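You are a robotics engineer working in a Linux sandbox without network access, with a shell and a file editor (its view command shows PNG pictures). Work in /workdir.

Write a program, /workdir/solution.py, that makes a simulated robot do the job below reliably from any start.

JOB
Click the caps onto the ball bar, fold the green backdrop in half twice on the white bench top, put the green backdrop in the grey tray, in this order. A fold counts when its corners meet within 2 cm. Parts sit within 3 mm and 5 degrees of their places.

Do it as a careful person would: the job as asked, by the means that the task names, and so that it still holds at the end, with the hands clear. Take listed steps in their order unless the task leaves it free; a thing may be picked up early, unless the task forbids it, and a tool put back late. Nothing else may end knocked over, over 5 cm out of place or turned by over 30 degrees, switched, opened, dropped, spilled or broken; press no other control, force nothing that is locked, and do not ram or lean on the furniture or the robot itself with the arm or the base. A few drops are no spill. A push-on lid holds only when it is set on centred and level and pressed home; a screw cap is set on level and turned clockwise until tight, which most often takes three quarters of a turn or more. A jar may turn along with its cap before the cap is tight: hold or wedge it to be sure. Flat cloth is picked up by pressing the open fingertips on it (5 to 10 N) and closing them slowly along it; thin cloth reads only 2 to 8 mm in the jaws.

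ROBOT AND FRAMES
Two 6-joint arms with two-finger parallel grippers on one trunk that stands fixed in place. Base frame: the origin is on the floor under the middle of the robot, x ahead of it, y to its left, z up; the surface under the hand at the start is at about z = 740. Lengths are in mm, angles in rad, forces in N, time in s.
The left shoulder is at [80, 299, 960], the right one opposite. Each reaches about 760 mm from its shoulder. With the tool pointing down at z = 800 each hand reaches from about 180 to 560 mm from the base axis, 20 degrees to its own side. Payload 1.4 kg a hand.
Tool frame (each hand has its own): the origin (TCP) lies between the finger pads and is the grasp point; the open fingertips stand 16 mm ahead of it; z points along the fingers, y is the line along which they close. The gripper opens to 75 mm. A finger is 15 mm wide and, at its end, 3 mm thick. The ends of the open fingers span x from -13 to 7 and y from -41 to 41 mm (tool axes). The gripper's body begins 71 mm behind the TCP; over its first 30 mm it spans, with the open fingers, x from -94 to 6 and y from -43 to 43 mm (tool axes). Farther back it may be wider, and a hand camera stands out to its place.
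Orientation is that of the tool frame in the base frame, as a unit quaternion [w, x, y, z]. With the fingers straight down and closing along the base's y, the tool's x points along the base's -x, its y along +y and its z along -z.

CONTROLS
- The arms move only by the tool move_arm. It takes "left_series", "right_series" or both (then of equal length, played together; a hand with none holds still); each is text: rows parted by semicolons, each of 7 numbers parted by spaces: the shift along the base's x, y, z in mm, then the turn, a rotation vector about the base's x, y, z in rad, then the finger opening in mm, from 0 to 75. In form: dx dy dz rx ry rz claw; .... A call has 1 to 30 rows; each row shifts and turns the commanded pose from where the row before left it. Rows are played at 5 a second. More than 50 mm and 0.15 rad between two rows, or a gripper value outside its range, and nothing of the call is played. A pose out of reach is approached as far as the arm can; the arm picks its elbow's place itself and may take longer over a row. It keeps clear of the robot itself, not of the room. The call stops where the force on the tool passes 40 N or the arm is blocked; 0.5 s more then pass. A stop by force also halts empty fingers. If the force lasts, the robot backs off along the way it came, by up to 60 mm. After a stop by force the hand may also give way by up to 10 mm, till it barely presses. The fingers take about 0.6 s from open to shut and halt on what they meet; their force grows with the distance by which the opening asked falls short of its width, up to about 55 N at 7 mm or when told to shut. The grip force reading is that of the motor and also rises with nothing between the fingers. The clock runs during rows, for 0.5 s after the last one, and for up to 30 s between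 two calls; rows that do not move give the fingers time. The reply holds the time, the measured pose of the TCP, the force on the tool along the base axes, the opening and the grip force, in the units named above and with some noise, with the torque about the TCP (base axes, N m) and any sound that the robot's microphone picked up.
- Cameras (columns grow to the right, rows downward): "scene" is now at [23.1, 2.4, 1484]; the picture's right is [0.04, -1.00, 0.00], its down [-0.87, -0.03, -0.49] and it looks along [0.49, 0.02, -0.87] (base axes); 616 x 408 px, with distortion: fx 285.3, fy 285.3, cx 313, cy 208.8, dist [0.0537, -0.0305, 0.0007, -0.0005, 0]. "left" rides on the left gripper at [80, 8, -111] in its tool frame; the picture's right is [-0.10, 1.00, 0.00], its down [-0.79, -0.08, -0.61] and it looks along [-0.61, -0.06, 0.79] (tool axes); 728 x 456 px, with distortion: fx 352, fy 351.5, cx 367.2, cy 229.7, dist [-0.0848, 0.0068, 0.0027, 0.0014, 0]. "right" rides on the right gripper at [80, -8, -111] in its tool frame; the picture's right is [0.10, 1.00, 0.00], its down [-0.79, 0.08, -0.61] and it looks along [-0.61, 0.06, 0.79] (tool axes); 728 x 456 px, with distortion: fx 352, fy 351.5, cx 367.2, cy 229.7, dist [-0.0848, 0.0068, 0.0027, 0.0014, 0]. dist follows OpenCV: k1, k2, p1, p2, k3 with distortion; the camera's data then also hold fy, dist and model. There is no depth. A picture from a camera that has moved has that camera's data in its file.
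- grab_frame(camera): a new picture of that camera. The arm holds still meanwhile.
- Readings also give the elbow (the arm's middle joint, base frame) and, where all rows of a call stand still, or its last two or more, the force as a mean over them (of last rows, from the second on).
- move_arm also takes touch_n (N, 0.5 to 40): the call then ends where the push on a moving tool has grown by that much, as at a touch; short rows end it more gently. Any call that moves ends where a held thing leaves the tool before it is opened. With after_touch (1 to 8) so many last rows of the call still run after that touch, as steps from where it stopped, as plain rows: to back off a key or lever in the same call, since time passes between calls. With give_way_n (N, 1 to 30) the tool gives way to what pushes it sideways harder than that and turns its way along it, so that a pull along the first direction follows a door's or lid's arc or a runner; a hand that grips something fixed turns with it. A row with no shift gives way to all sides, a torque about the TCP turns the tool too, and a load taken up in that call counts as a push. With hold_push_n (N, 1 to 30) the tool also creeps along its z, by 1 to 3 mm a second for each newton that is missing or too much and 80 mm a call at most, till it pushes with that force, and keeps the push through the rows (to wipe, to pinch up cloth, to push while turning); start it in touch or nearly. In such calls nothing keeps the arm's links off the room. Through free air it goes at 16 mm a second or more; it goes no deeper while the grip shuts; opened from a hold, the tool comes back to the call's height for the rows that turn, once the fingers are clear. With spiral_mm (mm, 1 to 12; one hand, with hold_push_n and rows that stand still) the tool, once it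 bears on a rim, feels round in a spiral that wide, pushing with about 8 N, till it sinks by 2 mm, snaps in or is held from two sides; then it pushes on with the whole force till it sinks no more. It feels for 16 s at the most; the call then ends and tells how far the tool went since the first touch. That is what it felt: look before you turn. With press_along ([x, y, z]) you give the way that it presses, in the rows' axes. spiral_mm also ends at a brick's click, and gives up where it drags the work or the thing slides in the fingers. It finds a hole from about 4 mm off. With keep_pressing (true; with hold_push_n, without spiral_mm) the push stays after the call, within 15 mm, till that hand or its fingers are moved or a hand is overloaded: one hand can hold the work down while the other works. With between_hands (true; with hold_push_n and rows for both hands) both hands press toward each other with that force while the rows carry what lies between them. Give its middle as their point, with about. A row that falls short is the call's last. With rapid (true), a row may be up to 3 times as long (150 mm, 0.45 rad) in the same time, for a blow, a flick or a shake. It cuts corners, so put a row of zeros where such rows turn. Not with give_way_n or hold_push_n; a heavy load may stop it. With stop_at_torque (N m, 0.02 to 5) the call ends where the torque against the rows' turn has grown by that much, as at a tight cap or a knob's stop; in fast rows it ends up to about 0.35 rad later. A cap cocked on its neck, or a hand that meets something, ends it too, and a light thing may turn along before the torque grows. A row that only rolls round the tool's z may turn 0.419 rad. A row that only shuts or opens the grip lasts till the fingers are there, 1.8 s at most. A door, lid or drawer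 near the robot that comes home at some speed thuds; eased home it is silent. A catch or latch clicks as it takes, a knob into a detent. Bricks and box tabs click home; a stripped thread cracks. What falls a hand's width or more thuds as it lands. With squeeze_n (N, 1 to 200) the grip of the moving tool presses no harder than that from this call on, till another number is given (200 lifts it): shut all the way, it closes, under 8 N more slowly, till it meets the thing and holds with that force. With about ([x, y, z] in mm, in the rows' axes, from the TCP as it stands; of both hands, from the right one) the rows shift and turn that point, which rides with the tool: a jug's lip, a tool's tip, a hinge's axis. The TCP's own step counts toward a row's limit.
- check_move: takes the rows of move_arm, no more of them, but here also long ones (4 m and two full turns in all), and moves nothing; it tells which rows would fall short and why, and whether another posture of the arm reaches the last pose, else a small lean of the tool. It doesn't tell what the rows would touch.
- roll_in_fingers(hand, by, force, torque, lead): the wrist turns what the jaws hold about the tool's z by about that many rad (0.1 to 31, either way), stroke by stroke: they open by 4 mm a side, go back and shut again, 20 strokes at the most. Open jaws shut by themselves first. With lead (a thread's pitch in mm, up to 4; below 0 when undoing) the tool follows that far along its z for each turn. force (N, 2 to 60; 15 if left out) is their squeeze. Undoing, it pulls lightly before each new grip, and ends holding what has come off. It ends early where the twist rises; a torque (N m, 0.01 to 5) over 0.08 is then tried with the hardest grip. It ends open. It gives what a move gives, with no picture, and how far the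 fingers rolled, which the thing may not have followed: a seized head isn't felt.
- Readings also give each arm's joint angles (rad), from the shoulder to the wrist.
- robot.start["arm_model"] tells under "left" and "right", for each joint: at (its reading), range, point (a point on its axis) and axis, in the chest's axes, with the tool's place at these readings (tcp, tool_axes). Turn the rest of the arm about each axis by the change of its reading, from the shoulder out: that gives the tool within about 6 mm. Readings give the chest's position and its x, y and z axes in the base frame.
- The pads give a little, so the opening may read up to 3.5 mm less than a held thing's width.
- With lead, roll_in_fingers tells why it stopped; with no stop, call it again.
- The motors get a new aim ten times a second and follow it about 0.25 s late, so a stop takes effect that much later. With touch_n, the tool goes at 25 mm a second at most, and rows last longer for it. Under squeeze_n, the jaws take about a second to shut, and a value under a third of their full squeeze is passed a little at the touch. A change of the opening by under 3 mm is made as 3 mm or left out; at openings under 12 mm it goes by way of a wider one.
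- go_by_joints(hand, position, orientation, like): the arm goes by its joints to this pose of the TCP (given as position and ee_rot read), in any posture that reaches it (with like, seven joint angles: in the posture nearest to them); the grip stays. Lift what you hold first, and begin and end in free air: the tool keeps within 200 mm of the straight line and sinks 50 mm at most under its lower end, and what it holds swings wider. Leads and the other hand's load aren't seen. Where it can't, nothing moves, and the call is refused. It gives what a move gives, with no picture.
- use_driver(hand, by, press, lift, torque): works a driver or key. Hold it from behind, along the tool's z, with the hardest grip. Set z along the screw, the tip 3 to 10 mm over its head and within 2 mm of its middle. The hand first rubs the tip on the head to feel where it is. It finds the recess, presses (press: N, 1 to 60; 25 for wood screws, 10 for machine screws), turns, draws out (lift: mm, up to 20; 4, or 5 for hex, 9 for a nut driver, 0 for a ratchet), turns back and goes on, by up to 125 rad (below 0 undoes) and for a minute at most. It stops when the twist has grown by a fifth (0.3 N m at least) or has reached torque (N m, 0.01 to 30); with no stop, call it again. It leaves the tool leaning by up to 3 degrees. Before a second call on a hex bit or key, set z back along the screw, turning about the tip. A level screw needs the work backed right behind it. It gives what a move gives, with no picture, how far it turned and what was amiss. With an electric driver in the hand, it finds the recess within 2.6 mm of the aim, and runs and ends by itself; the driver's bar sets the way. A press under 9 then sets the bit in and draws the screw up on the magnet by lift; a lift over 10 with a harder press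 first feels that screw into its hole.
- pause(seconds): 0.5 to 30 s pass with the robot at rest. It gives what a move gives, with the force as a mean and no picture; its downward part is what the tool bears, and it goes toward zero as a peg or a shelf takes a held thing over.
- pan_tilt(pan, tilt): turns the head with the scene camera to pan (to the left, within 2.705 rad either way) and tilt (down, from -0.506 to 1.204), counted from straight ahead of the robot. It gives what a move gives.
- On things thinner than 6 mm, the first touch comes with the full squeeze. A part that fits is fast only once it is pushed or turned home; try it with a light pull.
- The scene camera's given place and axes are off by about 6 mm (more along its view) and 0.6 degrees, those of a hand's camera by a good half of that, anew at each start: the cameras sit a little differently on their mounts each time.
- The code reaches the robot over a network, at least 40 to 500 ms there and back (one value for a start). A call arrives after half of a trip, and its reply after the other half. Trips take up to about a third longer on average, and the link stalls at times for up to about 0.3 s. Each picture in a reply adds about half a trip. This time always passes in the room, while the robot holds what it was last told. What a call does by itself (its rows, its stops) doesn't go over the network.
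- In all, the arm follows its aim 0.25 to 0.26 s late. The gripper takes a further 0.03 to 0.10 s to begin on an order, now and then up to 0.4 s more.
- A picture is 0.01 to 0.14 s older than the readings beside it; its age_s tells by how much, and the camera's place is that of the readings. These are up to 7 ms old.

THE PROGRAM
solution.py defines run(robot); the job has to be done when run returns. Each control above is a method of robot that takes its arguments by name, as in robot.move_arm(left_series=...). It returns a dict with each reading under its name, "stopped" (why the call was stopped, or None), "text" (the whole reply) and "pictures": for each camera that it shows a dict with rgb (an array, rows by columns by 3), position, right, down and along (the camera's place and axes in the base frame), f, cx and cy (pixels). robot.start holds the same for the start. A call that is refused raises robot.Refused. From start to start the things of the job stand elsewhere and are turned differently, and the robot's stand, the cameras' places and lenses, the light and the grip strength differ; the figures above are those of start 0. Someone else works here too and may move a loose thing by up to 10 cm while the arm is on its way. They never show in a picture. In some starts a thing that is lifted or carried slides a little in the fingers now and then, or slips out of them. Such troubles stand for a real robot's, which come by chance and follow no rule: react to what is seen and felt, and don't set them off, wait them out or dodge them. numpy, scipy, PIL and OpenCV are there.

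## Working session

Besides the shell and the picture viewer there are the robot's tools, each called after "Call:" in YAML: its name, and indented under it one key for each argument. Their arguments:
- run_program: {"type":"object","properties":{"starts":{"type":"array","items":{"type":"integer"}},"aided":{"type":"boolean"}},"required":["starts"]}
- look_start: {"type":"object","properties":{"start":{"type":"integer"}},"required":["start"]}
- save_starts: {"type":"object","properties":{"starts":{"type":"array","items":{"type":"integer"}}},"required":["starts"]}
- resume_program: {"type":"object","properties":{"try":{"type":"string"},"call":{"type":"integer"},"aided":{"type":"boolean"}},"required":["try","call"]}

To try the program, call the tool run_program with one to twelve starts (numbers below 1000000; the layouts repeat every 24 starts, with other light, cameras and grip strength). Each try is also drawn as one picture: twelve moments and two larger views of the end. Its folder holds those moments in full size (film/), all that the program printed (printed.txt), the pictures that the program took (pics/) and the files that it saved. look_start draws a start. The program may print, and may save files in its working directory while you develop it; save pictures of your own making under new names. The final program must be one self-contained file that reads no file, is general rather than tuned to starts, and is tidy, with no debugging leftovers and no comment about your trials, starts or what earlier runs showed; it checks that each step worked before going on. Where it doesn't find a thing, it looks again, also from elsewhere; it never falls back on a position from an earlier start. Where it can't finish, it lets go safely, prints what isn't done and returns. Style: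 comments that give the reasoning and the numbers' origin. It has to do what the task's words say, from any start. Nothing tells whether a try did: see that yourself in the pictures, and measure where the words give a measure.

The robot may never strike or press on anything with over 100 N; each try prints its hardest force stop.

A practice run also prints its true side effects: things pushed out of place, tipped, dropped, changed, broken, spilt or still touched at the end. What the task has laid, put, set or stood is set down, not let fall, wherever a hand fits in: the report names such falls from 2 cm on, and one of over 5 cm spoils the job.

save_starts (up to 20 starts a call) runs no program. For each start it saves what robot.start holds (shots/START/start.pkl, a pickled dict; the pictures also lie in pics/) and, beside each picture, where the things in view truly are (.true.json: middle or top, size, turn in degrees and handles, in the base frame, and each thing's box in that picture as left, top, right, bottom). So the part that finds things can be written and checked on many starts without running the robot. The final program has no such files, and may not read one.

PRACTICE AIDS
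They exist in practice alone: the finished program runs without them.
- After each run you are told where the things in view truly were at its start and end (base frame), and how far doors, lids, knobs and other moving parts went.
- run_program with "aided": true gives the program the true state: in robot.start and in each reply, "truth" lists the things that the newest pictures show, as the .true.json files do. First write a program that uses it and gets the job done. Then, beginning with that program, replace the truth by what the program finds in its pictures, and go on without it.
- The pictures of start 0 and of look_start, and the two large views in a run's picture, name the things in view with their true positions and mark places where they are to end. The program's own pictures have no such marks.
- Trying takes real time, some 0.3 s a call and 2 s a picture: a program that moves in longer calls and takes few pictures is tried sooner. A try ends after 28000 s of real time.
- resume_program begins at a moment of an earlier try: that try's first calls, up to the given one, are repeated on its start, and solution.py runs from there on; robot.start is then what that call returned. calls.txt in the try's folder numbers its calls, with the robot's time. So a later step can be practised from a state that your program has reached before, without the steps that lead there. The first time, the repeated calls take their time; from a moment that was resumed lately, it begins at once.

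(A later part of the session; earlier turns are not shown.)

```bash
cd /workdir && cat src/a_base.py src/b_zroom.py
```

```text
import cv2
import numpy as np
from scipy.spatial.transform import Rotation

# --------------------------------------------------------------------------------------
# Geometry. Lengths are in mm, angles in rad, and a pose is a pair (position, 3x3 axes).
# --------------------------------------------------------------------------------------

BENCH_Z = 740.0
UP = np.array([0.0, 0.0, 1.0])
SIDE = {"left": 1.0, "right": -1.0}
DEG = np.pi / 180


class Failure(Exception):
    """A step of the job cannot be finished."""


def unit(v):
    v = np.asarray(v, float)
    return v / (np.linalg.norm(v, axis=-1, keepdims=True) + 1e-12)


def turn(rotvec):
    return Rotation.from_rotvec(rotvec).as_matrix()


def turn_between(start, end):
    """The rotation vector, in base axes, that takes the axes `start` to `end`."""
    return Rotation.from_matrix(end @ start.T).as_rotvec()


def turn_about(axis, angle):
    c, s = np.cos(angle), np.sin(angle)
    i, j = (axis + 1) % 3, (axis + 2) % 3
    m = np.eye(3)
    m[i, i], m[i, j], m[j, i], m[j, j] = c, -s, s, c
    return m


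def level(angle):
    """The horizontal unit vector with this heading."""
    return np.array([np.cos(angle), np.sin(angle), 0.0])


def heading(v):
    return np.arctan2(v[1], v[0])


def tool_axes(yaw=0.0, lean=0.0, side=0.0):
    """Fingers down and closing along y, then leaned to the left, leaned forward and yawed."""
    return turn_about(2, yaw) @ turn_about(1, -lean) @ turn_about(0, side) @ np.diag([-1.0, 1, -1])


def shifted(pose, step):
    return pose[0] + step, pose[1]


def blend(a, b, t):
    return a[0] + t * (b[0] - a[0]), turn(t * turn_between(a[1], b[1])) @ a[1]


def from_frame(frame, local):
    """Points given along, across and by height in a frame (x, y, heading) on the floor."""
    return np.asarray(local, float) @ turn_about(2, frame[2]).T + [frame[0], frame[1], 0]


def in_frame(frame, points):
    return (points - np.array([frame[0], frame[1], 0])) @ turn_about(2, frame[2])


def cylinder(centre, axis, radius, length, count=40):
    """Points on the two end circles of a cylinder."""
    u = unit(np.cross(axis, [0.31, 0.52, 0.8]))
    a = np.linspace(0, 2 * np.pi, count, endpoint=False)[:, None]
    ring = centre + radius * (np.cos(a) * u + np.sin(a) * np.cross(axis, u))
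    return np.vstack([ring + axis * length / 2, ring - axis * length / 2])


def grid(*values):
    """All combinations of the values, one to a row."""
    return np.stack(np.meshgrid(*values, indexing="ij"), -1).reshape(-1, len(values)).astype(float)


def slopes(function, x, step):
    """A function's value at x and its Jacobian by forward differences."""
    value = function(x)
    return value, np.array([(function(x + d) - value) / h for d, h in zip(np.diag(step), step)]).T


# --------------------------------------------------------------------------------------
# Kinematics. The link lengths and joint ranges are those of robot.start["arm_model"];
# its third, fixed joint is left out. The ranges of the elbow and the fifth joint are cut
# short, where the arm folds onto itself or the wrist's axes line up.
# --------------------------------------------------------------------------------------

UPPER_ARM = 264.0
FOREARM = np.array([245.0, 0.0, 60.0])
WRIST_LINK = 74.0
HAND_LINK = np.array([44.0, 0.0, 166.3])  # wrist centre to TCP, in tool axes
FLANGE_TO_TOOL = np.array([[0, 0, 1.0], [0, 1, 0], [-1, 0, 0]])
JOINT_LOW = np.array([-2.583, -1.536, 0.035, -1.536, 0.22, -2.059])
JOINT_HIGH = np.array([3.019, 2.059, 2.75, 1.536, 2.92, 2.059])
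JOINT_MIDDLE = np.array([0.0, 0.4, 1.5, 1.1, 1.57, 0.0])


def arm_root(hand):
    return np.array([60.0, 300.0 * SIDE[hand], 960.0])


def arm_chain(hand, q):
    """A point on each joint's axis, the axes, and the tool's pose."""
    s = SIDE[hand]
    r = turn_about(2, -s * q[0])
    across = r[:, 1]
    shoulder = arm_root(hand) + 20 * r[:, 0]
    r = r @ turn_about(1, q[1])
    elbow = shoulder + UPPER_ARM * r[:, 2]
    r = r @ turn_about(1, q[2] - np.pi / 2)
    pitch = elbow + r @ FOREARM
    r = r @ turn_about(1, q[3])
    wrist = pitch + WRIST_LINK * r[:, 0]
    tool = r @ turn_about(2, s * (q[4] - np.pi / 2)) @ turn_about(0, -s * q[5]) @ FLANGE_TO_TOOL
    points = np.array([arm_root(hand), shoulder, elbow, pitch, wrist, wrist])
    axes = np.array([-s * UP, across, across, across, s * r[:, 2], -s * tool[:, 2]])
    return points, axes, (wrist + tool @ HAND_LINK, tool)


def forward(hand, q):
    return arm_chain(hand, q)[2]


def inverse(hand, position, axes):
    """Elbow-up joint angles for one pose or many, and the reach left over (mm)."""
    s = SIDE[hand]
    w = position - axes @ HAND_LINK - arm_root(hand)
    azimuth = np.arctan2(w[..., 1], w[..., 0])
    c, n = np.cos(azimuth)[..., None], np.sin(azimuth)[..., None]
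    outward = c * axes[..., 0, :] + n * axes[..., 1, :]
    sideways = c * axes[..., 1, :] - n * axes[..., 0, :]
    yaw = np.arcsin(np.clip(sideways[..., 2], -1, 1))
    roll = np.arctan2(sideways[..., 0], sideways[..., 1])
    pitch = np.pi / 2 + np.arctan2(-outward[..., 2], -axes[..., 2, 2])
    u = np.hypot(w[..., 0], w[..., 1]) - 20 - WRIST_LINK * np.cos(pitch)
    v = w[..., 2] + WRIST_LINK * np.sin(pitch)
    a, b = UPPER_ARM, np.linalg.norm(FOREARM)
    bend = np.arccos(np.clip((u * u + v * v - a * a - b * b) / (2 * a * b), -1, 1))
    shoulder = np.arctan2(u, v) - np.arctan2(b * np.sin(bend), a + b * np.cos(bend))
    elbow = bend + np.arctan2(FOREARM[2], FOREARM[0])
    q = [-s * azimuth, shoulder, elbow, pitch - shoulder - elbow + np.pi / 2, np.pi / 2 + s * yaw, -s * roll]
    return np.stack(q, -1), a + b - np.hypot(u, v)


# --------------------------------------------------------------------------------------
# Clearances
# --------------------------------------------------------------------------------------

ARM_BALLS = 14  # how many of body_balls belong to the arm's links


def hand_balls(hand, opening):
    """Rows (x, y, z, radius), in tool axes, of points and balls that outline a gripper."""
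    balls = [[x, s * (opening / 2 + depth), z, 0] for s in (1, -1) for z, back, thickness in FINGER_SECTIONS
             for x in np.linspace(7, back, int((7 - back) / 16) + 2) for depth in ({thickness, 1} if z < 0 else {thickness})]
    balls += [[x, y, z, 0] for x in (6, -27, -60, -94) for y in (-45, -22, 0, 22, 45) for z in (-64, -100)]
    s = SIDE[hand]
    balls += [[87, 9 * s, -120, 18], [55, 5 * s, -121, 7], [25, 3 * s, -121, 7]]  # the camera on its stalk
    return np.array(balls + [[-44, 0, -125, 32], [-44, 0, -166, 38]], float)


def body_balls(hand, pose, opening):
    """Centres and radii of the gripper's balls, then the arm's, for one pose or many."""
    position, axes = pose
    local = hand_balls(hand, opening)
    q = inverse(hand, position, axes)[0][..., None, :]
    # In the arm's upright plane, a point is the complex number (outward + i * upward).
    upper = 1j * np.exp(-1j * q[..., 1])
    fore = upper * np.exp(-1j * q[..., 2])
    elbow = 20 + UPPER_ARM * upper
    plane = np.concatenate([20 + UPPER_ARM * upper * np.linspace(0.2, 0.8, 5), elbow + 25j * fore,
                            elbow + fore * (np.linspace(40, FOREARM[0], 7) + 1j * FOREARM[2]),
                            elbow + fore * (FOREARM[0] + 1j * FOREARM[2] + 40 * np.exp(-1j * q[..., 3]))], -1)
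    azimuth = -SIDE[hand] * q[..., 0]
    links = arm_root(hand) + np.stack([plane.real * np.cos(azimuth), plane.real * np.sin(azimuth), plane.imag], -1)
    centres = position[..., None, :] + local[:, :3] @ np.swapaxes(axes, -1, -2)
    return np.concatenate([centres, links], -2), np.r_[local[:, 3], [45] * 5, 62, [40] * 7, 38]


def gap_between(first, second):
    """The least distance between two sets of balls."""
    apart = np.linalg.norm(first[0][..., :, None, :] - second[0][..., None, :, :], axis=-1)
    return (apart - first[1][:, None] - second[1]).min((-1, -2))


def box_distance(points, low, high):
    out = np.maximum(np.asarray(low) - points, points - np.asarray(high))
    return np.minimum(out.max(-1), 0) + np.linalg.norm(np.maximum(out, 0), axis=-1)


def cylinder_distance(points, centre, axis, radius, length):
    along = (points - centre) @ axis
    across = np.sqrt(np.maximum(((points - centre) ** 2).sum(-1) - along ** 2, 0)) - radius
    along = np.abs(along) - length / 2
    return np.minimum(np.maximum(across, along), 0) + np.hypot(np.maximum(across, 0), np.maximum(along, 0))


# The room as measured in pictures, in the bar's frame (along it, across it, height).
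BENCH_LOW, BENCH_HIGH = np.array([-180.0, -780]), np.array([410.0, 225])  # the part used for the job
RACK_CORNER = (-255.0, 205.0)
TRAY_HALF, TRAY_RIM = np.array([145.0, 125.0]), BENCH_Z + 25
# The robot's own platform, widened by the 10 mm that its motion planner keeps off it.
PLATFORM_LOW, PLATFORM_HIGH = (-500, -455, 784), (175, 455, 903)


class Room:
    """What the arms have to keep clear of."""

    def __init__(self, calibration):
        self.calibration = calibration
        self.frame = None  # the bar's pose as first found; the furniture is placed by it
        self.caps = []  # the loose ones, as (centre, axis toward the open end)
        self.capped = set()
        self.tray = None  # (x, y, heading)

    def inside_bench(self, points):
        """How far points are inside the bench top's outline."""
        local = in_frame(self.frame, points)[..., :2]
        return np.minimum(local - BENCH_LOW, BENCH_HIGH - local).min(-1)

    def seat(self, ball):
        return from_frame(self.calibration.bar, [BALL_SPOTS[ball], 0, SEATED_Z])

    def distance(self, points, cap=None, ball=None):
        """From each point to the nearest thing on or around the bench, but for one cap or ball."""
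        local, slab = in_frame(self.frame, points), np.array([BAR_LENGTH / 2, BAR_WIDTH / 2, BAR_TOP])
        found = [BENCH_HIGH[0] - local[..., 0],  # the wall behind the bench
                 box_distance(local, (-2000, RACK_CORNER[1], 0), (RACK_CORNER[0], 2000, 2000)),
                 box_distance(in_frame(self.calibration.bar, points), -slab, slab)]
        found += [cylinder_distance(points, self.seat(k), UP, CAP_RADIUS, CAP_LENGTH) if k in self.capped else
                  cylinder_distance(points, self.seat(k) - 5 * UP, UP, COLLAR_RADIUS, CAP_LENGTH)
                  for k in range(4) if k != ball]
        found += [cylinder_distance(points, *other, CAP_RADIUS, CAP_LENGTH) for other in self.caps if other is not cap]
        return np.min(found, 0)

    def clearance(self, hand, pose, opening, **spared):
        """How far the arm is from touching anything. The fingertips may go down to the bench.

        The farther a part is behind the fingertips, the less surely it is placed, so it is
        counted up to 6 mm larger.
        """
        centres, radii = body_balls(hand, pose, opening)
        radii = radii + 6 * np.clip(np.r_[(-hand_balls(hand, opening)[:, 2] - 10) / 60, np.ones(ARM_BALLS)], 0, 1)
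        tips = np.r_[hand_balls(hand, opening)[:, 2] > 0, np.zeros(ARM_BALLS, bool)]
        height = centres[..., 2] - BENCH_Z
        gap = np.minimum(self.distance(centres, **spared), np.where(tips & (height > 1.5), height + 10, height)) - radii
        gripper = centres[..., :-ARM_BALLS, :]
        own = np.minimum(box_distance(gripper, PLATFORM_LOW, PLATFORM_HIGH),
                         cylinder_distance(gripper, arm_root(hand), UP, 66, 220)) - radii[:-ARM_BALLS]
        return np.minimum(gap.min(-1), own.min(-1))

    def ease(self, hand, pose, opening, **spared):
        """For many poses, the least of: clearance, reach left over, and joint travel left (100 to a rad)."""
        q, spare = self.calibration.motor_angles(hand, pose)
        rating = np.minimum(spare, 100 * np.minimum(q - JOINT_LOW, JOINT_HIGH - q).min(-1))
        some = rating > 0
        rating[some] = np.minimum(rating[some], self.clearance(hand, (pose[0][some], pose[1][some]), opening, **spared))
        return rating
```

```bash
cd /workdir && cat src/b_vision.py
```

```text
# --------------------------------------------------------------------------------------
# Pictures
# --------------------------------------------------------------------------------------

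# Straight pieces of the open left gripper's outline, clockwise as its camera sees them:
# start and end in tool axes, triangulated from pictures of the open and shut fingers.
# The right gripper is its mirror image.
FINGER_OUTLINE = np.array([
    [-38.6, -60.5, -60.6, 6.3, -60.2, -60.9], [7.2, -60.4, -51.3, 7.1, -44.5, -13.1],
    [7.2, -43.1, -8.6, 7.0, -39.4, 13.4], [6.7, -38.9, 15.4, 6.6, -37.0, 14.6],
    [-9.7, -38.4, 17.1, -54.5, -40.1, -38.1], [0.1, -19.1, -68.7, 0.1, 0.9, -68.7],
    [7.1, 7.9, -62.1, 6.2, 25.2, -61.6], [-38.8, 38.0, -29.1, -2.3, 35.8, 10.3],
    [6.8, 37.4, 14.6, 7.1, 38.8, 14.7], [7.1, 39.5, 12.6, 7.1, 43.4, -8.7],
    [7.2, 44.3, -12.9, 7.4, 58.3, -46.6], [6.9, 59.6, -51.2, 6.7, 59.8, -65.5],
    [3.6, 61.2, -67.4, -33.0, 61.1, -67.4]]).reshape(-1, 2, 3)
# A finger is a tapering plate. For some z: the x of its back edge and its thickness.
# Its front edge is at x = 7 throughout.
FINGER_SECTIONS = [(16, -7, 3), (6, -17, 4.5), (-6, -28, 6), (-20, -41, 10), (-32, -53, 15),
                   (-42, -66, 19), (-52, -94, 24), (-70, -94, 24)]
BLUR_SHRINK = 0.5  # px by which glare from the white bench eats into a dark or red outline


def gripper_parts(opening):
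    """Convex pieces, in tool axes, that cover what a hand camera sees of its own gripper."""
    parts = [grid((-60, 6), (-62, 62), (-68, -100))]
    for s in (1, -1):
        for pair in ((0, 2), (2, 5), (5, 7)):
            sections = [FINGER_SECTIONS[i] for i in pair]
            parts.append(np.vstack([grid((max(x, -66), 7.5), s * (opening / 2 + np.array([0, t])), [z])
                                    for z, x, t in sections]))
        parts.append(grid((-30, 7), s * (opening / 2 + np.array([-36, 25])), (-61, -76)))
    return parts


def grown(mask, pixels):
    disc = cv2.getStructuringElement(cv2.MORPH_ELLIPSE, (2 * pixels + 1,) * 2)
    return cv2.dilate(mask.astype(np.uint8), disc) > 0


class View:
    """One picture with its lens model and the best estimate of the camera's pose."""

    def __init__(self, camera, picture):
        self.camera = camera
        self.rgb = np.asarray(picture["rgb"])
        self.focal = np.array([picture["f"], picture.get("fy", picture["f"])], float)
        self.centre = np.array([picture["cx"], picture["cy"]], float)
        self.dist = np.array(picture.get("dist", np.zeros(5)), float)
        u, _, v = np.linalg.svd(np.array([picture[k] for k in ("right", "down", "along")], float).T)
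        self.read_pose = (np.array(picture["position"], float), u @ v)
        self.pose = self.read_pose
        self.hidden = np.zeros(self.rgb.shape[:2], bool)
        r, g, b = cv2.split(cv2.GaussianBlur(self.rgb.astype(np.float32) / 255, (0, 0), 0.8))
        # Each field is high inside the kind of thing it is named for.
        self.field = {"red": r - np.maximum(g, b), "green": g - np.maximum(r, b),
                      "dark": -np.maximum(r, np.maximum(g, b)), "white": np.minimum(r, np.minimum(g, b))}
        # Ratios do not change with the light; the 0.1 keeps grain in black things out.
        self.red = self.field["red"] > 0.3 * (r + 0.1)
        self.green = self.field["green"] > 0.14 * (g + 0.1)

    def flat(self, points, pose=None):
        """Undistorted image coordinates (x / z, y / z) of points in space."""
        position, axes = self.pose if pose is None else pose
        local = (points - position) @ axes
        return local[..., :2] / np.maximum(local[..., 2:], 1.0)

    def distort(self, flat):
        k1, k2, p1, p2, k3 = self.dist
        x, y = np.moveaxis(flat, -1, 0)
        r = np.minimum(x * x + y * y, 2.0)  # the polynomial folds back outside the picture
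        gain = 1 + r * (k1 + r * (k2 + r * k3))
        skew = np.minimum(1, 2.0 / (x * x + y * y + 1e-9))
        bent = np.stack([x * gain + skew * (2 * p1 * x * y + p2 * (3 * x * x + y * y)),
                         y * gain + skew * (2 * p2 * x * y + p1 * (x * x + 3 * y * y))], -1)
        return np.clip(bent * self.focal + self.centre, -5000, 5000)

    def pixels(self, points, pose=None):
        return self.distort(self.flat(points, pose))

    def on_plane(self, pixels, z):
        """Where the rays through these pixels meet the level z."""
        pixels = np.asarray(pixels, float)
        flat = (pixels - self.centre) / self.focal
        for _ in range(8):
            flat = flat + (pixels - self.distort(flat)) / self.focal
        ray = np.concatenate([flat, np.ones_like(flat[..., :1])], -1) @ self.pose[1].T
        return self.pose[0] + ray * (z - self.pose[0][2]) / np.minimum(ray[..., 2:], -0.02)

    @staticmethod
    def sample(image, pixels, outside):
        """The image's values at the nearest pixels."""
        x, y = np.moveaxis(np.rint(pixels).astype(int), -1, 0)
        inside = (x >= 0) & (y >= 0) & (x < image.shape[1]) & (y < image.shape[0])
        return np.where(inside, image[y * inside, x * inside], outside)

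    def sees(self, points):
        return ~self.sample(self.hidden, self.pixels(points), True)

    def cover(self, bodies, pose=None, grow=0):
        """The mask of the pixels that these convex bodies (clouds of points) cover."""
        mask = np.zeros(self.hidden.shape, np.uint8)
        for body in bodies:
            rim = self.outline(body, pose, gap=6, whole=True)[1]
            if len(rim):
                cv2.fillPoly(mask, [np.rint(rim).astype(np.int32)], 1)
        return grown(mask, grow)

    def outline(self, body, pose=None, gap=4, whole=False):
        """Points along a convex body's silhouette, with their pixels and outward normals."""
        pose = self.pose if pose is None else pose
        depth = (body - pose[0]) @ pose[1][:, 2]
        body, depth = body[depth > 10], depth[depth > 10]
        if len(body) < 3:
            return np.zeros((0, 3)), np.zeros((0, 2)), np.zeros((0, 2))
        flat = self.flat(body, pose)
        hull = cv2.convexHull(flat.astype(np.float32), returnPoints=False)[:, 0]
        a, b = hull, np.roll(hull, -1)
        run = np.r_[0, np.cumsum(np.linalg.norm(flat[b] - flat[a], axis=1))]
        spots = np.linspace(0, run[-1], int(min(run[-1] * self.focal[0] / gap, 500)) + 8, endpoint=False)
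        if whole:
            spots = np.union1d(spots, run[:-1])
        k = np.clip(np.searchsorted(run, spots, "right") - 1, 0, len(a) - 1)
        a, b, t = a[k], b[k], (spots - run[k]) / (run[k + 1] - run[k] + 1e-12)
        t = t * depth[a] / (t * depth[a] + (1 - t) * depth[b])
        points = body[a] + t[:, None] * (body[b] - body[a])
        here = self.flat(points, pose)
        pixels = self.distort(here)
        tangent = unit(self.distort(here + 1e-3 * unit(flat[b] - flat[a])) - pixels)
        return points, pixels, tangent[:, ::-1] * [1, -1]

    def find_edges(self, kind, pixels, normals, reach, hidden):
        """The steepest fall of a field along each normal: its pixel, and the fall over 2 px."""
        if not len(pixels):
            return pixels, np.zeros(0)
        steps = np.arange(-reach - 1.5, reach + 1.6, 0.5)
        spots = (pixels[:, None] + steps[:, None] * normals[:, None]).astype(np.float32)
        profile = cv2.remap(self.field[kind], spots[..., 0], spots[..., 1], cv2.INTER_LINEAR,
                            borderMode=cv2.BORDER_REPLICATE)
        blind = self.sample(hidden, spots, True)
        fall = np.where(blind[:, :-4] | blind[:, 4:], 0, profile[:, :-4] - profile[:, 4:])
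        k, rows = fall[:, 1:-1].argmax(1) + 1, np.arange(len(fall))
        before, peak, after = fall[rows, k - 1], fall[rows, k], fall[rows, k + 1]
        is_peak = (np.minimum(before, after) > 0) & (peak >= np.maximum(before, after))
        offset = steps[k + 2] + is_peak * 0.25 * (before - after) / np.minimum(before - 2 * peak + after, -1e-6)
        return pixels + offset[:, None] * normals, peak * is_peak


def robust_step(misfit, x, prior, step, scale, noise=1.5):
    """Gauss-Newton steps on pixel misfits with Cauchy weights, with a zero-mean prior on x.

    `prior` is an information matrix. Neighbouring edge points err together, hence a noise
    of 1.5 px although each is found to 0.3 px. Gives x, its information and the misfits.
    """
    for _ in range(3):
        r, jacobian = slopes(misfit, x, step)
        weighted = jacobian.T / (1 + (r / scale) ** 2) / noise ** 2
        information = weighted @ jacobian + prior
        x = x - np.linalg.solve(information, weighted @ r + prior @ x)
    return x, information, misfit(x)


def nudged(pose, x):
    """A pose shifted by x[:3] and turned by x[3:6], both along its parent's axes."""
    return pose[0] + x[:3], turn(x[3:6]) @ pose[1]


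POSE_STEP = np.array([0.1] * 3 + [3e-4] * 3)


def nominal_mount(hand):
    """A hand camera's pose in tool axes as the robot reports it."""
    s = SIDE[hand]
    along = unit([-0.6094, -0.0597 * s, 0.7906])
    right = unit(np.cross([-0.7869, -0.0771 * s, -0.6123], along))
    return np.array([80.5, 7.7 * s, -110.8]), np.c_[right, np.cross(along, right), along]


def fit_mount(view):
    """The camera's true pose in tool axes, from the outline of the fully open fingers."""
    s, nominal = SIDE[view.camera], nominal_mount(view.camera)
    ends = FINGER_OUTLINE * [1, s, 1]
    counts = np.clip(np.linalg.norm(ends[:, 1] - ends[:, 0], axis=1) / 4, 3, 14).astype(int)
    points = np.vstack([np.linspace(a, b, n) for (a, b), n in zip(ends, counts)])
    pixels = view.pixels(points, nominal)
    ahead = view.pixels(points + 0.01 * np.repeat(ends[:, 1] - ends[:, 0], counts, 0), nominal)
    normals = s * unit(ahead - pixels)[:, ::-1] * [1, -1]
    # The mount is some mm off, up to 30 px on the fingers: search before fitting.
    shifts = grid(*[np.arange(-9, 9.1, 1.0)] * 3)
    trial = view.pixels(points - shifts[:, None], nominal)
    contrast = sum(w * view.sample(view.field["dark"], trial - w * 4 * normals, -0.5) for w in (1, -1))
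    x = np.r_[shifts[np.clip(contrast, -0.25, 0.25).sum(1).argmax()], 0, 0, 0]
    prior = np.diag(1 / np.array([2.5] * 3 + [0.3 * DEG] * 3) ** 2)
    for reach in (6, 4, 2, 2):
        found, strength = view.find_edges("dark", view.pixels(points, nudged(nominal, x)), normals, reach,
                                          np.zeros_like(view.hidden))

        def misfit(y):
            return (((view.pixels(points, nudged(nominal, y)) - found) * normals).sum(1) + 0.65)[strength > 0.06]

        x, _, r = robust_step(misfit, x, prior, POSE_STEP, reach / 3, noise=0.7)
    return nudged(nominal, x), np.sum(np.abs(r) < 1) / len(points)


# --------------------------------------------------------------------------------------
# The ball bar and the caps, with sizes measured in calibrated pictures
# --------------------------------------------------------------------------------------

BAR_LENGTH, BAR_WIDTH, BAR_TOP = 260.0, 44.0, BENCH_Z + 17.5
BALL_SPOTS, BALL_RADIUS, BALL_Z = (-105.0, -35.0, 35.0, 105.0), 15.0, BENCH_Z + 46.5
COLLAR_RADIUS, COLLAR_TOP = 16.0, BENCH_Z + 24.0  # the bright disc at the foot of each stem
CAP_RADIUS, CAP_LENGTH = 19.0, 50.0
SEATED_Z = BAR_TOP + CAP_LENGTH / 2


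def cap_body(centre, axis):
    """A cap's silhouette shape; both of its ends have a small bevel."""
    return np.vstack([cylinder(centre, axis, CAP_RADIUS, CAP_LENGTH - 2.5),
                      cylinder(centre, axis, CAP_RADIUS - 1.2, CAP_LENGTH - 0.5)])


def bar_bodies(bar, eye, capped):
    """(kind, points) for the convex parts of the bar that a camera at `eye` can see."""
    slab = np.vstack([grid((-a, a), (-b, b), (BENCH_Z, BAR_TOP))
                      for a, b in ((BAR_LENGTH / 2, BAR_WIDTH / 2 - 2), (BAR_LENGTH / 2 - 2, BAR_WIDTH / 2))])
    bodies = [("dark", from_frame(bar, slab))]
    for k, along in enumerate(BALL_SPOTS):
        ball, collar, seat = from_frame(bar, [[along, 0, z] for z in (BALL_Z, COLLAR_TOP - 3, SEATED_Z)])
        if k in capped:
            bodies.append(("red", cap_body(seat, UP)))
            continue
        sight = ball - eye
        near = BALL_RADIUS ** 2 / (sight @ sight)
        bodies.append(("white", cylinder(ball - near * sight, unit(sight), BALL_RADIUS * np.sqrt(1 - near), 0)))
        bodies.append(("collar", cylinder(collar, UP, COLLAR_RADIUS, 6)))
    return bodies


def search_bar(view, poses):
    """How well each bar pose fits: dark between the balls, bright balls, bright bench around."""
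    dark = [[x, y, BAR_TOP] for x in (-126, -70, 0, 70, 126) for y in (-15, 15)]
    dark += [[x, y, BAR_TOP - 4] for x in (-105, -35, 35, 105) for y in (-20, 20)]
    around = [[x, y, BENCH_Z + 8] for x in (-110, -70, 0, 70, 110) for y in (-38, 38)]
    around += [[x, y, BENCH_Z + 8] for x in (-146, 146) for y in (-12, 12)]
    c, s = np.cos(poses[:, 2:]), np.sin(poses[:, 2:])
    value = -view.field["dark"] / np.percentile(-view.field["dark"], 80)
    brightness = np.where(view.red, 1, np.clip((value - 0.35) / 0.35, 0, 1))
    brightness = np.where(view.hidden, 0.5, brightness)
    score = 0
    for local, sign in ((dark, -1), (around, 1), ([[x, 0, BALL_Z] for x in BALL_SPOTS], 1)):
        x, y, z = np.array(local, float).T
        points = np.stack([poses[:, :1] + c * x - s * y, poses[:, 1:2] + s * x + c * y, 0 * c + z], -1)
        score = score + sign * (2 * view.sample(brightness, view.pixels(points), 0.5) - 1).mean(1) / 3
    return score


def find_bar(view):
    """The bar's pose (x, y, heading) that fits a view best, or None."""
    poses = grid(np.arange(250, 700, 8), np.arange(50, 550, 6), np.arange(-40, 41, 8) * DEG)
    best = poses[search_bar(view, poses).argmax()]
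    poses = best + grid(np.arange(-12, 13, 2), np.arange(-8, 9, 1), np.arange(-6, 7, 1) * DEG)
    score = search_bar(view, poses)
    view.bar_score = score.max()  #DEV
    return poses[score > score.max() - 0.02].mean(0) if score.max() > 0.6 else None


LYING_Z, STANDING_Z = BENCH_Z + CAP_RADIUS, BENCH_Z + CAP_LENGTH / 2


def match_cap(view, caps, reach):
    """Slides each guess at a cap up to `reach` mm over the picture to meet a red outline.

    Gives the best one, moved there along its own level, and its mean contrast.
    """
    best = (None, 0.0)
    redness = np.where(view.hidden, np.nan, np.clip(view.field["red"], 0, 0.3) / 0.3)
    for centre, axis in caps:
        _, pixels, normals = view.outline(cap_body(centre, axis), gap=3)
        scale = view.focal[0] / np.linalg.norm(centre - view.pose[0])
        shifts = grid(*[np.arange(-reach, reach + 1, 1.5) * scale] * 2)
        spots, probe = pixels + shifts[:, None], max(1.3, 2 * scale) * normals
        inside, outside = (view.sample(redness, spots + side * probe, np.nan) for side in (-1, 1))
        score = np.nan_to_num(inside - outside, nan=0.2).sum(1) / max(len(pixels), 1)
        if score.max() > best[1]:
            best = (view.on_plane(view.pixels(centre) + shifts[score.argmax()], centre[2]), axis), score.max()
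< truncated lines 287-297 >
...= view.focal[0] / np.linalg.norm(cap[0] - view.pose[0])
    for reach in np.maximum(np.array([5, 3, 1.5, 1]) * scale, 2):
        centre, axis = nudged(cap, x @ ways)
        body, facing = cap_body(centre, axis), unit(view.pose[0] - centre) @ axis
        if abs(facing) > 0.9:  # seen this nearly end on, the side mirrors the room and is not red
            body = body[(body - centre) @ axis * facing > 0]
        points, pixels, normals = view.outline(body, gap=2 + scale)
        found, strength = view.find_edges("red", pixels, normals, reach, view.hidden)
        local, good = (points - centre) @ turn((x @ ways)[3:]), strength > 0.05
        if good.sum() < 10:
            return cap, 0.0

        def misfit(y):
            place, offsets = nudged((cap[0], local.T), y @ ways)
            return ((view.pixels(place + offsets.T) - found) * normals).sum(1)[good] - BLUR_SHRINK

        x, _, r = robust_step(misfit, x, np.diag(1 / np.square(spread)), np.array(spread) / 100, reach / 3)
    return nudged(cap, x @ ways), np.sum(np.abs(r) < max(1, 0.6 * scale)) / len(points)


def fit_resting_cap(view, cap):
    """Fits a cap that rests on something: its place, its heading, and a little its height."""
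    return fit_cap(view, cap, np.eye(6)[[0, 1, 2, 5]], [15, 15, 1.5, 0.3])


def find_cap(view, near, reach):
    """The cap, lying or standing on the bench, within `reach` mm of a point; None if there is none."""
    for reach in (reach, 6):
        guesses = [(raised(near, LYING_Z), level(a)) for a in np.arange(0, 180, 12) * DEG]
        cap, contrast = match_cap(view, guesses + [(raised(near, STANDING_Z), -UP)], reach)
        if contrast < 0.3:
            return None
        near = cap[0]
    cap, share = fit_resting_cap(view, cap)
    view.cap_fit = (contrast, share)  #DEV
    return cap if share > 0.4 else None


def end_brightness(view, cap):
    """The end of a cap that faces the camera: its outward axis, how squarely it shows, and
    how bright its middle is against its rim. An open end has a dark middle."""
    centre, axis = cap
    outward = axis * np.sign((view.pose[0] - centre) @ axis)
    end = centre + outward * CAP_LENGTH / 2
    middle, rim = (view.pixels(np.vstack([cylinder(end, outward, r, 0, 24) for r in radii])) for radii in ((4, 8, 11), (17,)))
    if view.sample(view.hidden, middle, True).mean() > 0.3:
        return outward, 0.0, 1.0
    red = np.where(view.hidden, np.nan, view.rgb[..., 0])
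    dark, bright = np.nanpercentile(view.sample(red, middle, np.nan), 30), np.nanmedian(view.sample(red, rim, np.nan))
    return outward, outward @ unit(view.pose[0] - end), dark / bright


# --------------------------------------------------------------------------------------
# The cloth
# --------------------------------------------------------------------------------------

CLOTH_Z = BENCH_Z + 1.0


def raised(points, z=CLOTH_Z):
    points = np.asarray(points, float)[..., :2]
    return np.concatenate([points, np.full_like(points[..., :1], z)], -1)


def fit_line(points, scale):
    """A robust line through 2D points: a point on it, its direction and the share that fits."""
    middle, along = np.median(points, 0), unit(np.median(points[len(points) // 2:], 0) - np.median(points[:len(points) // 2], 0))
    for width in (3 * scale, scale, scale):
        weight = 1 / (1 + ((points - middle) @ [-along[1], along[0]] / width) ** 2)
        middle = weight @ points / weight.sum()
        along = np.linalg.svd((points - middle) * np.sqrt(weight)[:, None], full_matrices=False)[2][0]
    return middle, along, np.mean(np.abs((points - middle) @ [-along[1], along[0]]) < scale)


def find_corner(view, corners, k, doubt, z=CLOTH_Z, span=70.0):
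    """Where corner k of a flat green polygon shows, from its two edges; None if it does not."""
    corners = raised(corners, z)
    corner, ways = corners[k], [unit(corners[(k + d) % 4] - corners[k]) for d in (1, -1)]
    pixel_size = np.linalg.norm(corner - view.pose[0]) / view.focal[0]
    for reach in (np.clip(doubt / pixel_size, 3, 40), 3):
        lines = []
        for way, other in (ways, ways[::-1]):
            points = corner + np.linspace(max(6, 2.5 * pixel_size), span, 20)[:, None] * way
            pixels = view.pixels(points)
            normals = unit(view.pixels(points + way) - pixels)[:, ::-1] * [1, -1]
            normals *= -np.sign(((view.pixels(points + other) - pixels) * normals).sum(1))[:, None]
            found, strength = view.find_edges("green", pixels, normals, reach, view.hidden)
            good = (strength > 0.035) & view.sample(view.green, found - 3 * normals, False) \
                & (view.sample(view.field["white"], found + 3 * normals, 0) > 0.3)  # bench, not arm, beyond it
            if good.sum() < 9 or not good[:8].any():
                return None
            middle, along, share = fit_line(view.on_plane(found[good], z)[:, :2], 0.4 + 0.5 * pixel_size)
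            if (share < 0.7 and reach == 3) or abs(along @ way[:2]) < 0.95:
                return None
            lines.append((middle, along * np.sign(along @ way[:2])))
        (a, u), (b, v) = lines
        corner, ways = raised(a + u * np.linalg.solve(np.c_[u, -v], b - a)[0], z), [raised(u, 0), raised(v, 0)]
    return corner


# --------------------------------------------------------------------------------------
# Self-calibration
# --------------------------------------------------------------------------------------

class Calibration:
    """A Kalman filter over the errors of the readings and the places of fixed landmarks.

    A joint's true angle is its reading plus an offset (up to 4 degrees), a share of its
    travel, and play that depends on which way the motor pulls. Each picture of the bar, or
    of the cloth's corners, measures the camera's true pose and so corrects these.
    """

    ARM_SPREAD = np.r_[[2.5 * DEG] * 6, [0.6 * DEG] * 6, [0.08 * DEG] * 6, 1.0, 1.0, 2.0]
    USUAL_PLAY = np.array([-0.2, -0.09, -0.02, -0.1, -0.1, -0.07]) * DEG
    INDEX = {"left": np.arange(21), "right": np.arange(21, 42), "scene": np.arange(42, 48),
             "bar": np.arange(48, 51), "cloth": np.arange(51, 59)}
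    VIEW_SPREAD = np.array([0.5] * 3 + [0.15 * DEG] * 3)  # what the model leaves unexplained

    def __init__(self):
        spread = np.r_[self.ARM_SPREAD, self.ARM_SPREAD, [5.0] * 3, [0.6 * DEG] * 3, np.ones(11)]
        self.x = np.zeros(len(spread))
        self.cov = np.diag(spread ** 2)
        self.mount = {hand: nominal_mount(hand) for hand in SIDE}

    @property
    def bar(self):
        return self.x[self.INDEX["bar"]]

    @property
    def cloth(self):
        return self.x[self.INDEX["cloth"]].reshape(4, 2)

    def set_landmark(self, name, value, spread):
        i = self.INDEX[name]
        self.x[i] = np.ravel(value)
        self.cov[i, :] = self.cov[:, i] = 0
        self.cov[i, i] = np.square(spread)

    def loosen(self, name, spread):
        """Allows for a landmark having been pushed about."""
        i = self.INDEX[name]
        self.cov[i, i] += np.square(spread)

    def joint_error(self, hand, q, pull, x=None):
        e = (self.x if x is None else x)[self.INDEX[hand]]
        return e[:6] + e[6:12] * (q - JOINT_MIDDLE) + (e[12:18] + self.USUAL_PLAY) * pull

    def tool_pose(self, hand, q, pull, x=None):
        position, axes = forward(hand, q + self.joint_error(hand, q, pull, x))
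        return position + axes @ (self.x if x is None else x)[self.INDEX[hand][18:]], axes

    def motor_angles(self, hand, pose, pull=0.0):
        """The readings at which the tool truly has this pose, and the reach left over."""
        q, spare = inverse(hand, pose[0] - pose[1] @ self.x[self.INDEX[hand][18:]], pose[1])
        return q - self.joint_error(hand, q - self.joint_error(hand, q, pull), pull), spare

    def camera_pose(self, view, x=None):
        if view.camera == "scene":
            e = (self.x if x is None else x)[self.INDEX["scene"]]
            position, axes = view.read_pose
            return position + axes @ e[:3], axes @ turn(e[3:])
        position, axes = self.tool_pose(view.camera, view.q, view.pull, x)
        offset, facing = self.mount[view.camera]
        return position + axes @ offset, axes @ facing

    def local_problem(self, view, landmark):
        """The view's unknowns are its camera's pose and one landmark: their slopes and spread."""
        pose = self.camera_pose(view)
        used = np.r_[self.INDEX[view.camera], self.INDEX[landmark]]

        def local(values):
            x = self.x.copy()
            x[used] = values
            position, axes = self.camera_pose(view, x)
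            return np.r_[position, turn_between(pose[1], axes), x[self.INDEX[landmark]]]

        link = np.zeros((6 + len(self.INDEX[landmark]), len(self.x)))
        link[:, used] = slopes(local, self.x[used], np.full(len(used), 1e-4))[1]
        spread = link @ self.cov @ link.T
        spread[:6, :6] += np.diag(self.VIEW_SPREAD ** 2)
        return pose, link, np.linalg.inv(spread)

    def absorb(self, link, prior, step, information):
        """Carries the solution of a view's local problem over to the whole state."""
        gain = self.cov @ link.T @ prior
        self.x = self.x + gain @ step
        self.cov = self.cov - gain @ (np.linalg.inv(prior) - np.linalg.inv(information)) @ gain.T
        self.cov = (self.cov + self.cov.T) / 2

    def see_bar(self, view, capped=(), unsure=()):
        """Fits the bar's outlines in a view and learns from them. True if they fitted.

        `capped` are the balls with a seated cap; what stands at those in `unsure` is ignored.
        """
        pose, link, prior = self.local_problem(view, "bar")
        bar = self.bar
        ignored = view.hidden | view.cover([cylinder(from_frame(bar, [BALL_SPOTS[k], 0, BALL_Z + 5]), UP, 27, 70)
                                            for k in unsure], pose)
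        not_red = ignored | grown(view.red, 2)

        def edges(x, reach):
            camera, place = nudged(pose, x), bar + x[6:]
            bodies = bar_bodies(place, camera[0], capped)
            covers = [view.cover([body], camera, 2) for _, body in bodies]
            ranges = [np.linalg.norm(body.mean(0) - camera[0]) for _, body in bodies]
            rows = []
            for i, (kind, body) in enumerate(bodies):
                if kind == "collar":
                    continue
                points, pixels, normals = view.outline(body, camera)
                keep = ~view.sample(ignored if kind == "red" else not_red, pixels, True)
                for j, (other, _) in enumerate(bodies):
                    if j not in (0, i) and (i == 0 or other == "collar" or ranges[j] < ranges[i]):
                        keep &= ~view.sample(covers[j], pixels, False)
                if kind == "white":  # a ball stands out only against the dark bar
                    keep &= view.sample(covers[0], pixels + 5 * normals, False)
                points, pixels, normals = points[keep], pixels[keep], normals[keep]
                found, strength = view.find_edges(kind, pixels, normals, reach, ignored if kind == "red" else not_red)
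                local = in_frame(place, points)
                rows.append(np.c_[local, found, normals, strength, np.full(len(found), BLUR_SHRINK * (kind != "white")),
                                  np.full(len(found), kind == "red")])
            return np.vstack(rows)

        # Start from the picture shift, within what is still uncertain, that meets most edges.
        rows = edges(np.zeros(9), 1)
        if len(rows) < 30:
            return False
        spread = np.linalg.inv(prior)
        middle = rows[:, :3].mean(0)
        _, move = slopes(lambda x: view.pixels(from_frame(bar + x[6:], middle), nudged(pose, x)), np.zeros(9),
                         np.r_[POSE_STEP, 0.1, 0.1, 3e-4])
        doubt = move @ spread @ move.T
        span = np.clip(3 * np.sqrt(np.diag(doubt)), 4, 70)
        shifts = grid(*[np.arange(-s, s + 1, 2.0) for s in span])
        spots = view.pixels(from_frame(bar, rows[:, :3]), pose) + shifts[:, None]
        sign = np.where(rows[:, 8] > 0, 1, -1)
        fall = 0
        for side in (1, -1):
            probe = spots - 3.5 * side * rows[:, 5:7]
            value = np.where(rows[:, 9] > 0, view.sample(view.field["red"], probe, np.nan),
                             sign * view.sample(view.field["dark"], probe, np.nan))
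            fall = fall + side * np.where(view.sample(view.hidden, probe, True), np.nan, value)
        best = shifts[np.clip(np.nan_to_num(fall), -0.3, 0.3).sum(1).argmax()]
        x = spread @ move.T @ np.linalg.solve(doubt + np.eye(2), best)

        for reach in (9, 6, 4, 2, 2):
            rows = edges(x, reach)
            expected, rows = len(rows), rows[rows[:, 7] > 0.08]
            if len(rows) < 25:
                return False

            def misfit(y):
                gap = view.pixels(from_frame(bar + y[6:], rows[:, :3]), nudged(pose, y)) - rows[:, 3:5]
                return (gap * rows[:, 5:7]).sum(1) - rows[:, 8]

            x, information, r = robust_step(misfit, x, prior, np.r_[POSE_STEP, 0.1, 0.1, 3e-4], reach / 3)
        view.bar_fit = (np.sum(np.abs(r) < 1.2) / expected, x @ prior @ x, expected)  #DEV
        if np.sum(np.abs(r) < 1.2) < 0.6 * expected or x @ prior @ x > 80:
            return False
        self.absorb(link, prior, x, information)
        view.pose = nudged(pose, x)
        return True

    def see_cloth(self, view):
        """Learns from the corners of the cloth while it lies open. Gives how many were used."""
        pose, link, prior = self.local_problem(view, "cloth")
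        view.pose, corners, step = pose, self.cloth, np.r_[POSE_STEP, np.full(8, 0.1)]
        spread, seen = np.linalg.inv(prior), {}

        def pixels(x):
            return view.pixels(raised(corners + x[6:].reshape(4, 2)), nudged(pose, x))

        move = slopes(lambda x: pixels(x).ravel(), np.zeros(14), step)[1].reshape(4, 2, -1)
        sizes = np.linalg.norm(raised(corners) - pose[0], axis=1) / view.focal[0]
        for k in range(4):
            doubt = 3 * np.sqrt(np.trace(move[k] @ spread @ move[k].T)) * sizes[k]
            found = find_corner(view, corners, k, doubt + 3)
            if found is not None:
                seen[k] = view.pixels(found)
        if not seen:
            return 0
        keys = list(seen)
        noise = np.hypot(0.5, 0.7 / sizes[keys])[:, None]  # px; the cloth's own corner is good to 0.7 mm

        def misfit(x):
            return ((pixels(x)[keys] - list(seen.values())) / noise).ravel()

        x, information, r = robust_step(misfit, np.zeros(14), prior, step, np.inf, noise=1.0)
        view.cloth_fit = (len(keys), x @ prior @ x + r @ r)  #DEV
        if x @ prior @ x + r @ r > 12 + 5 * len(keys):
            return 0
        self.absorb(link, prior, x, information)
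        view.pose = nudged(pose, x)
        return len(keys)
```

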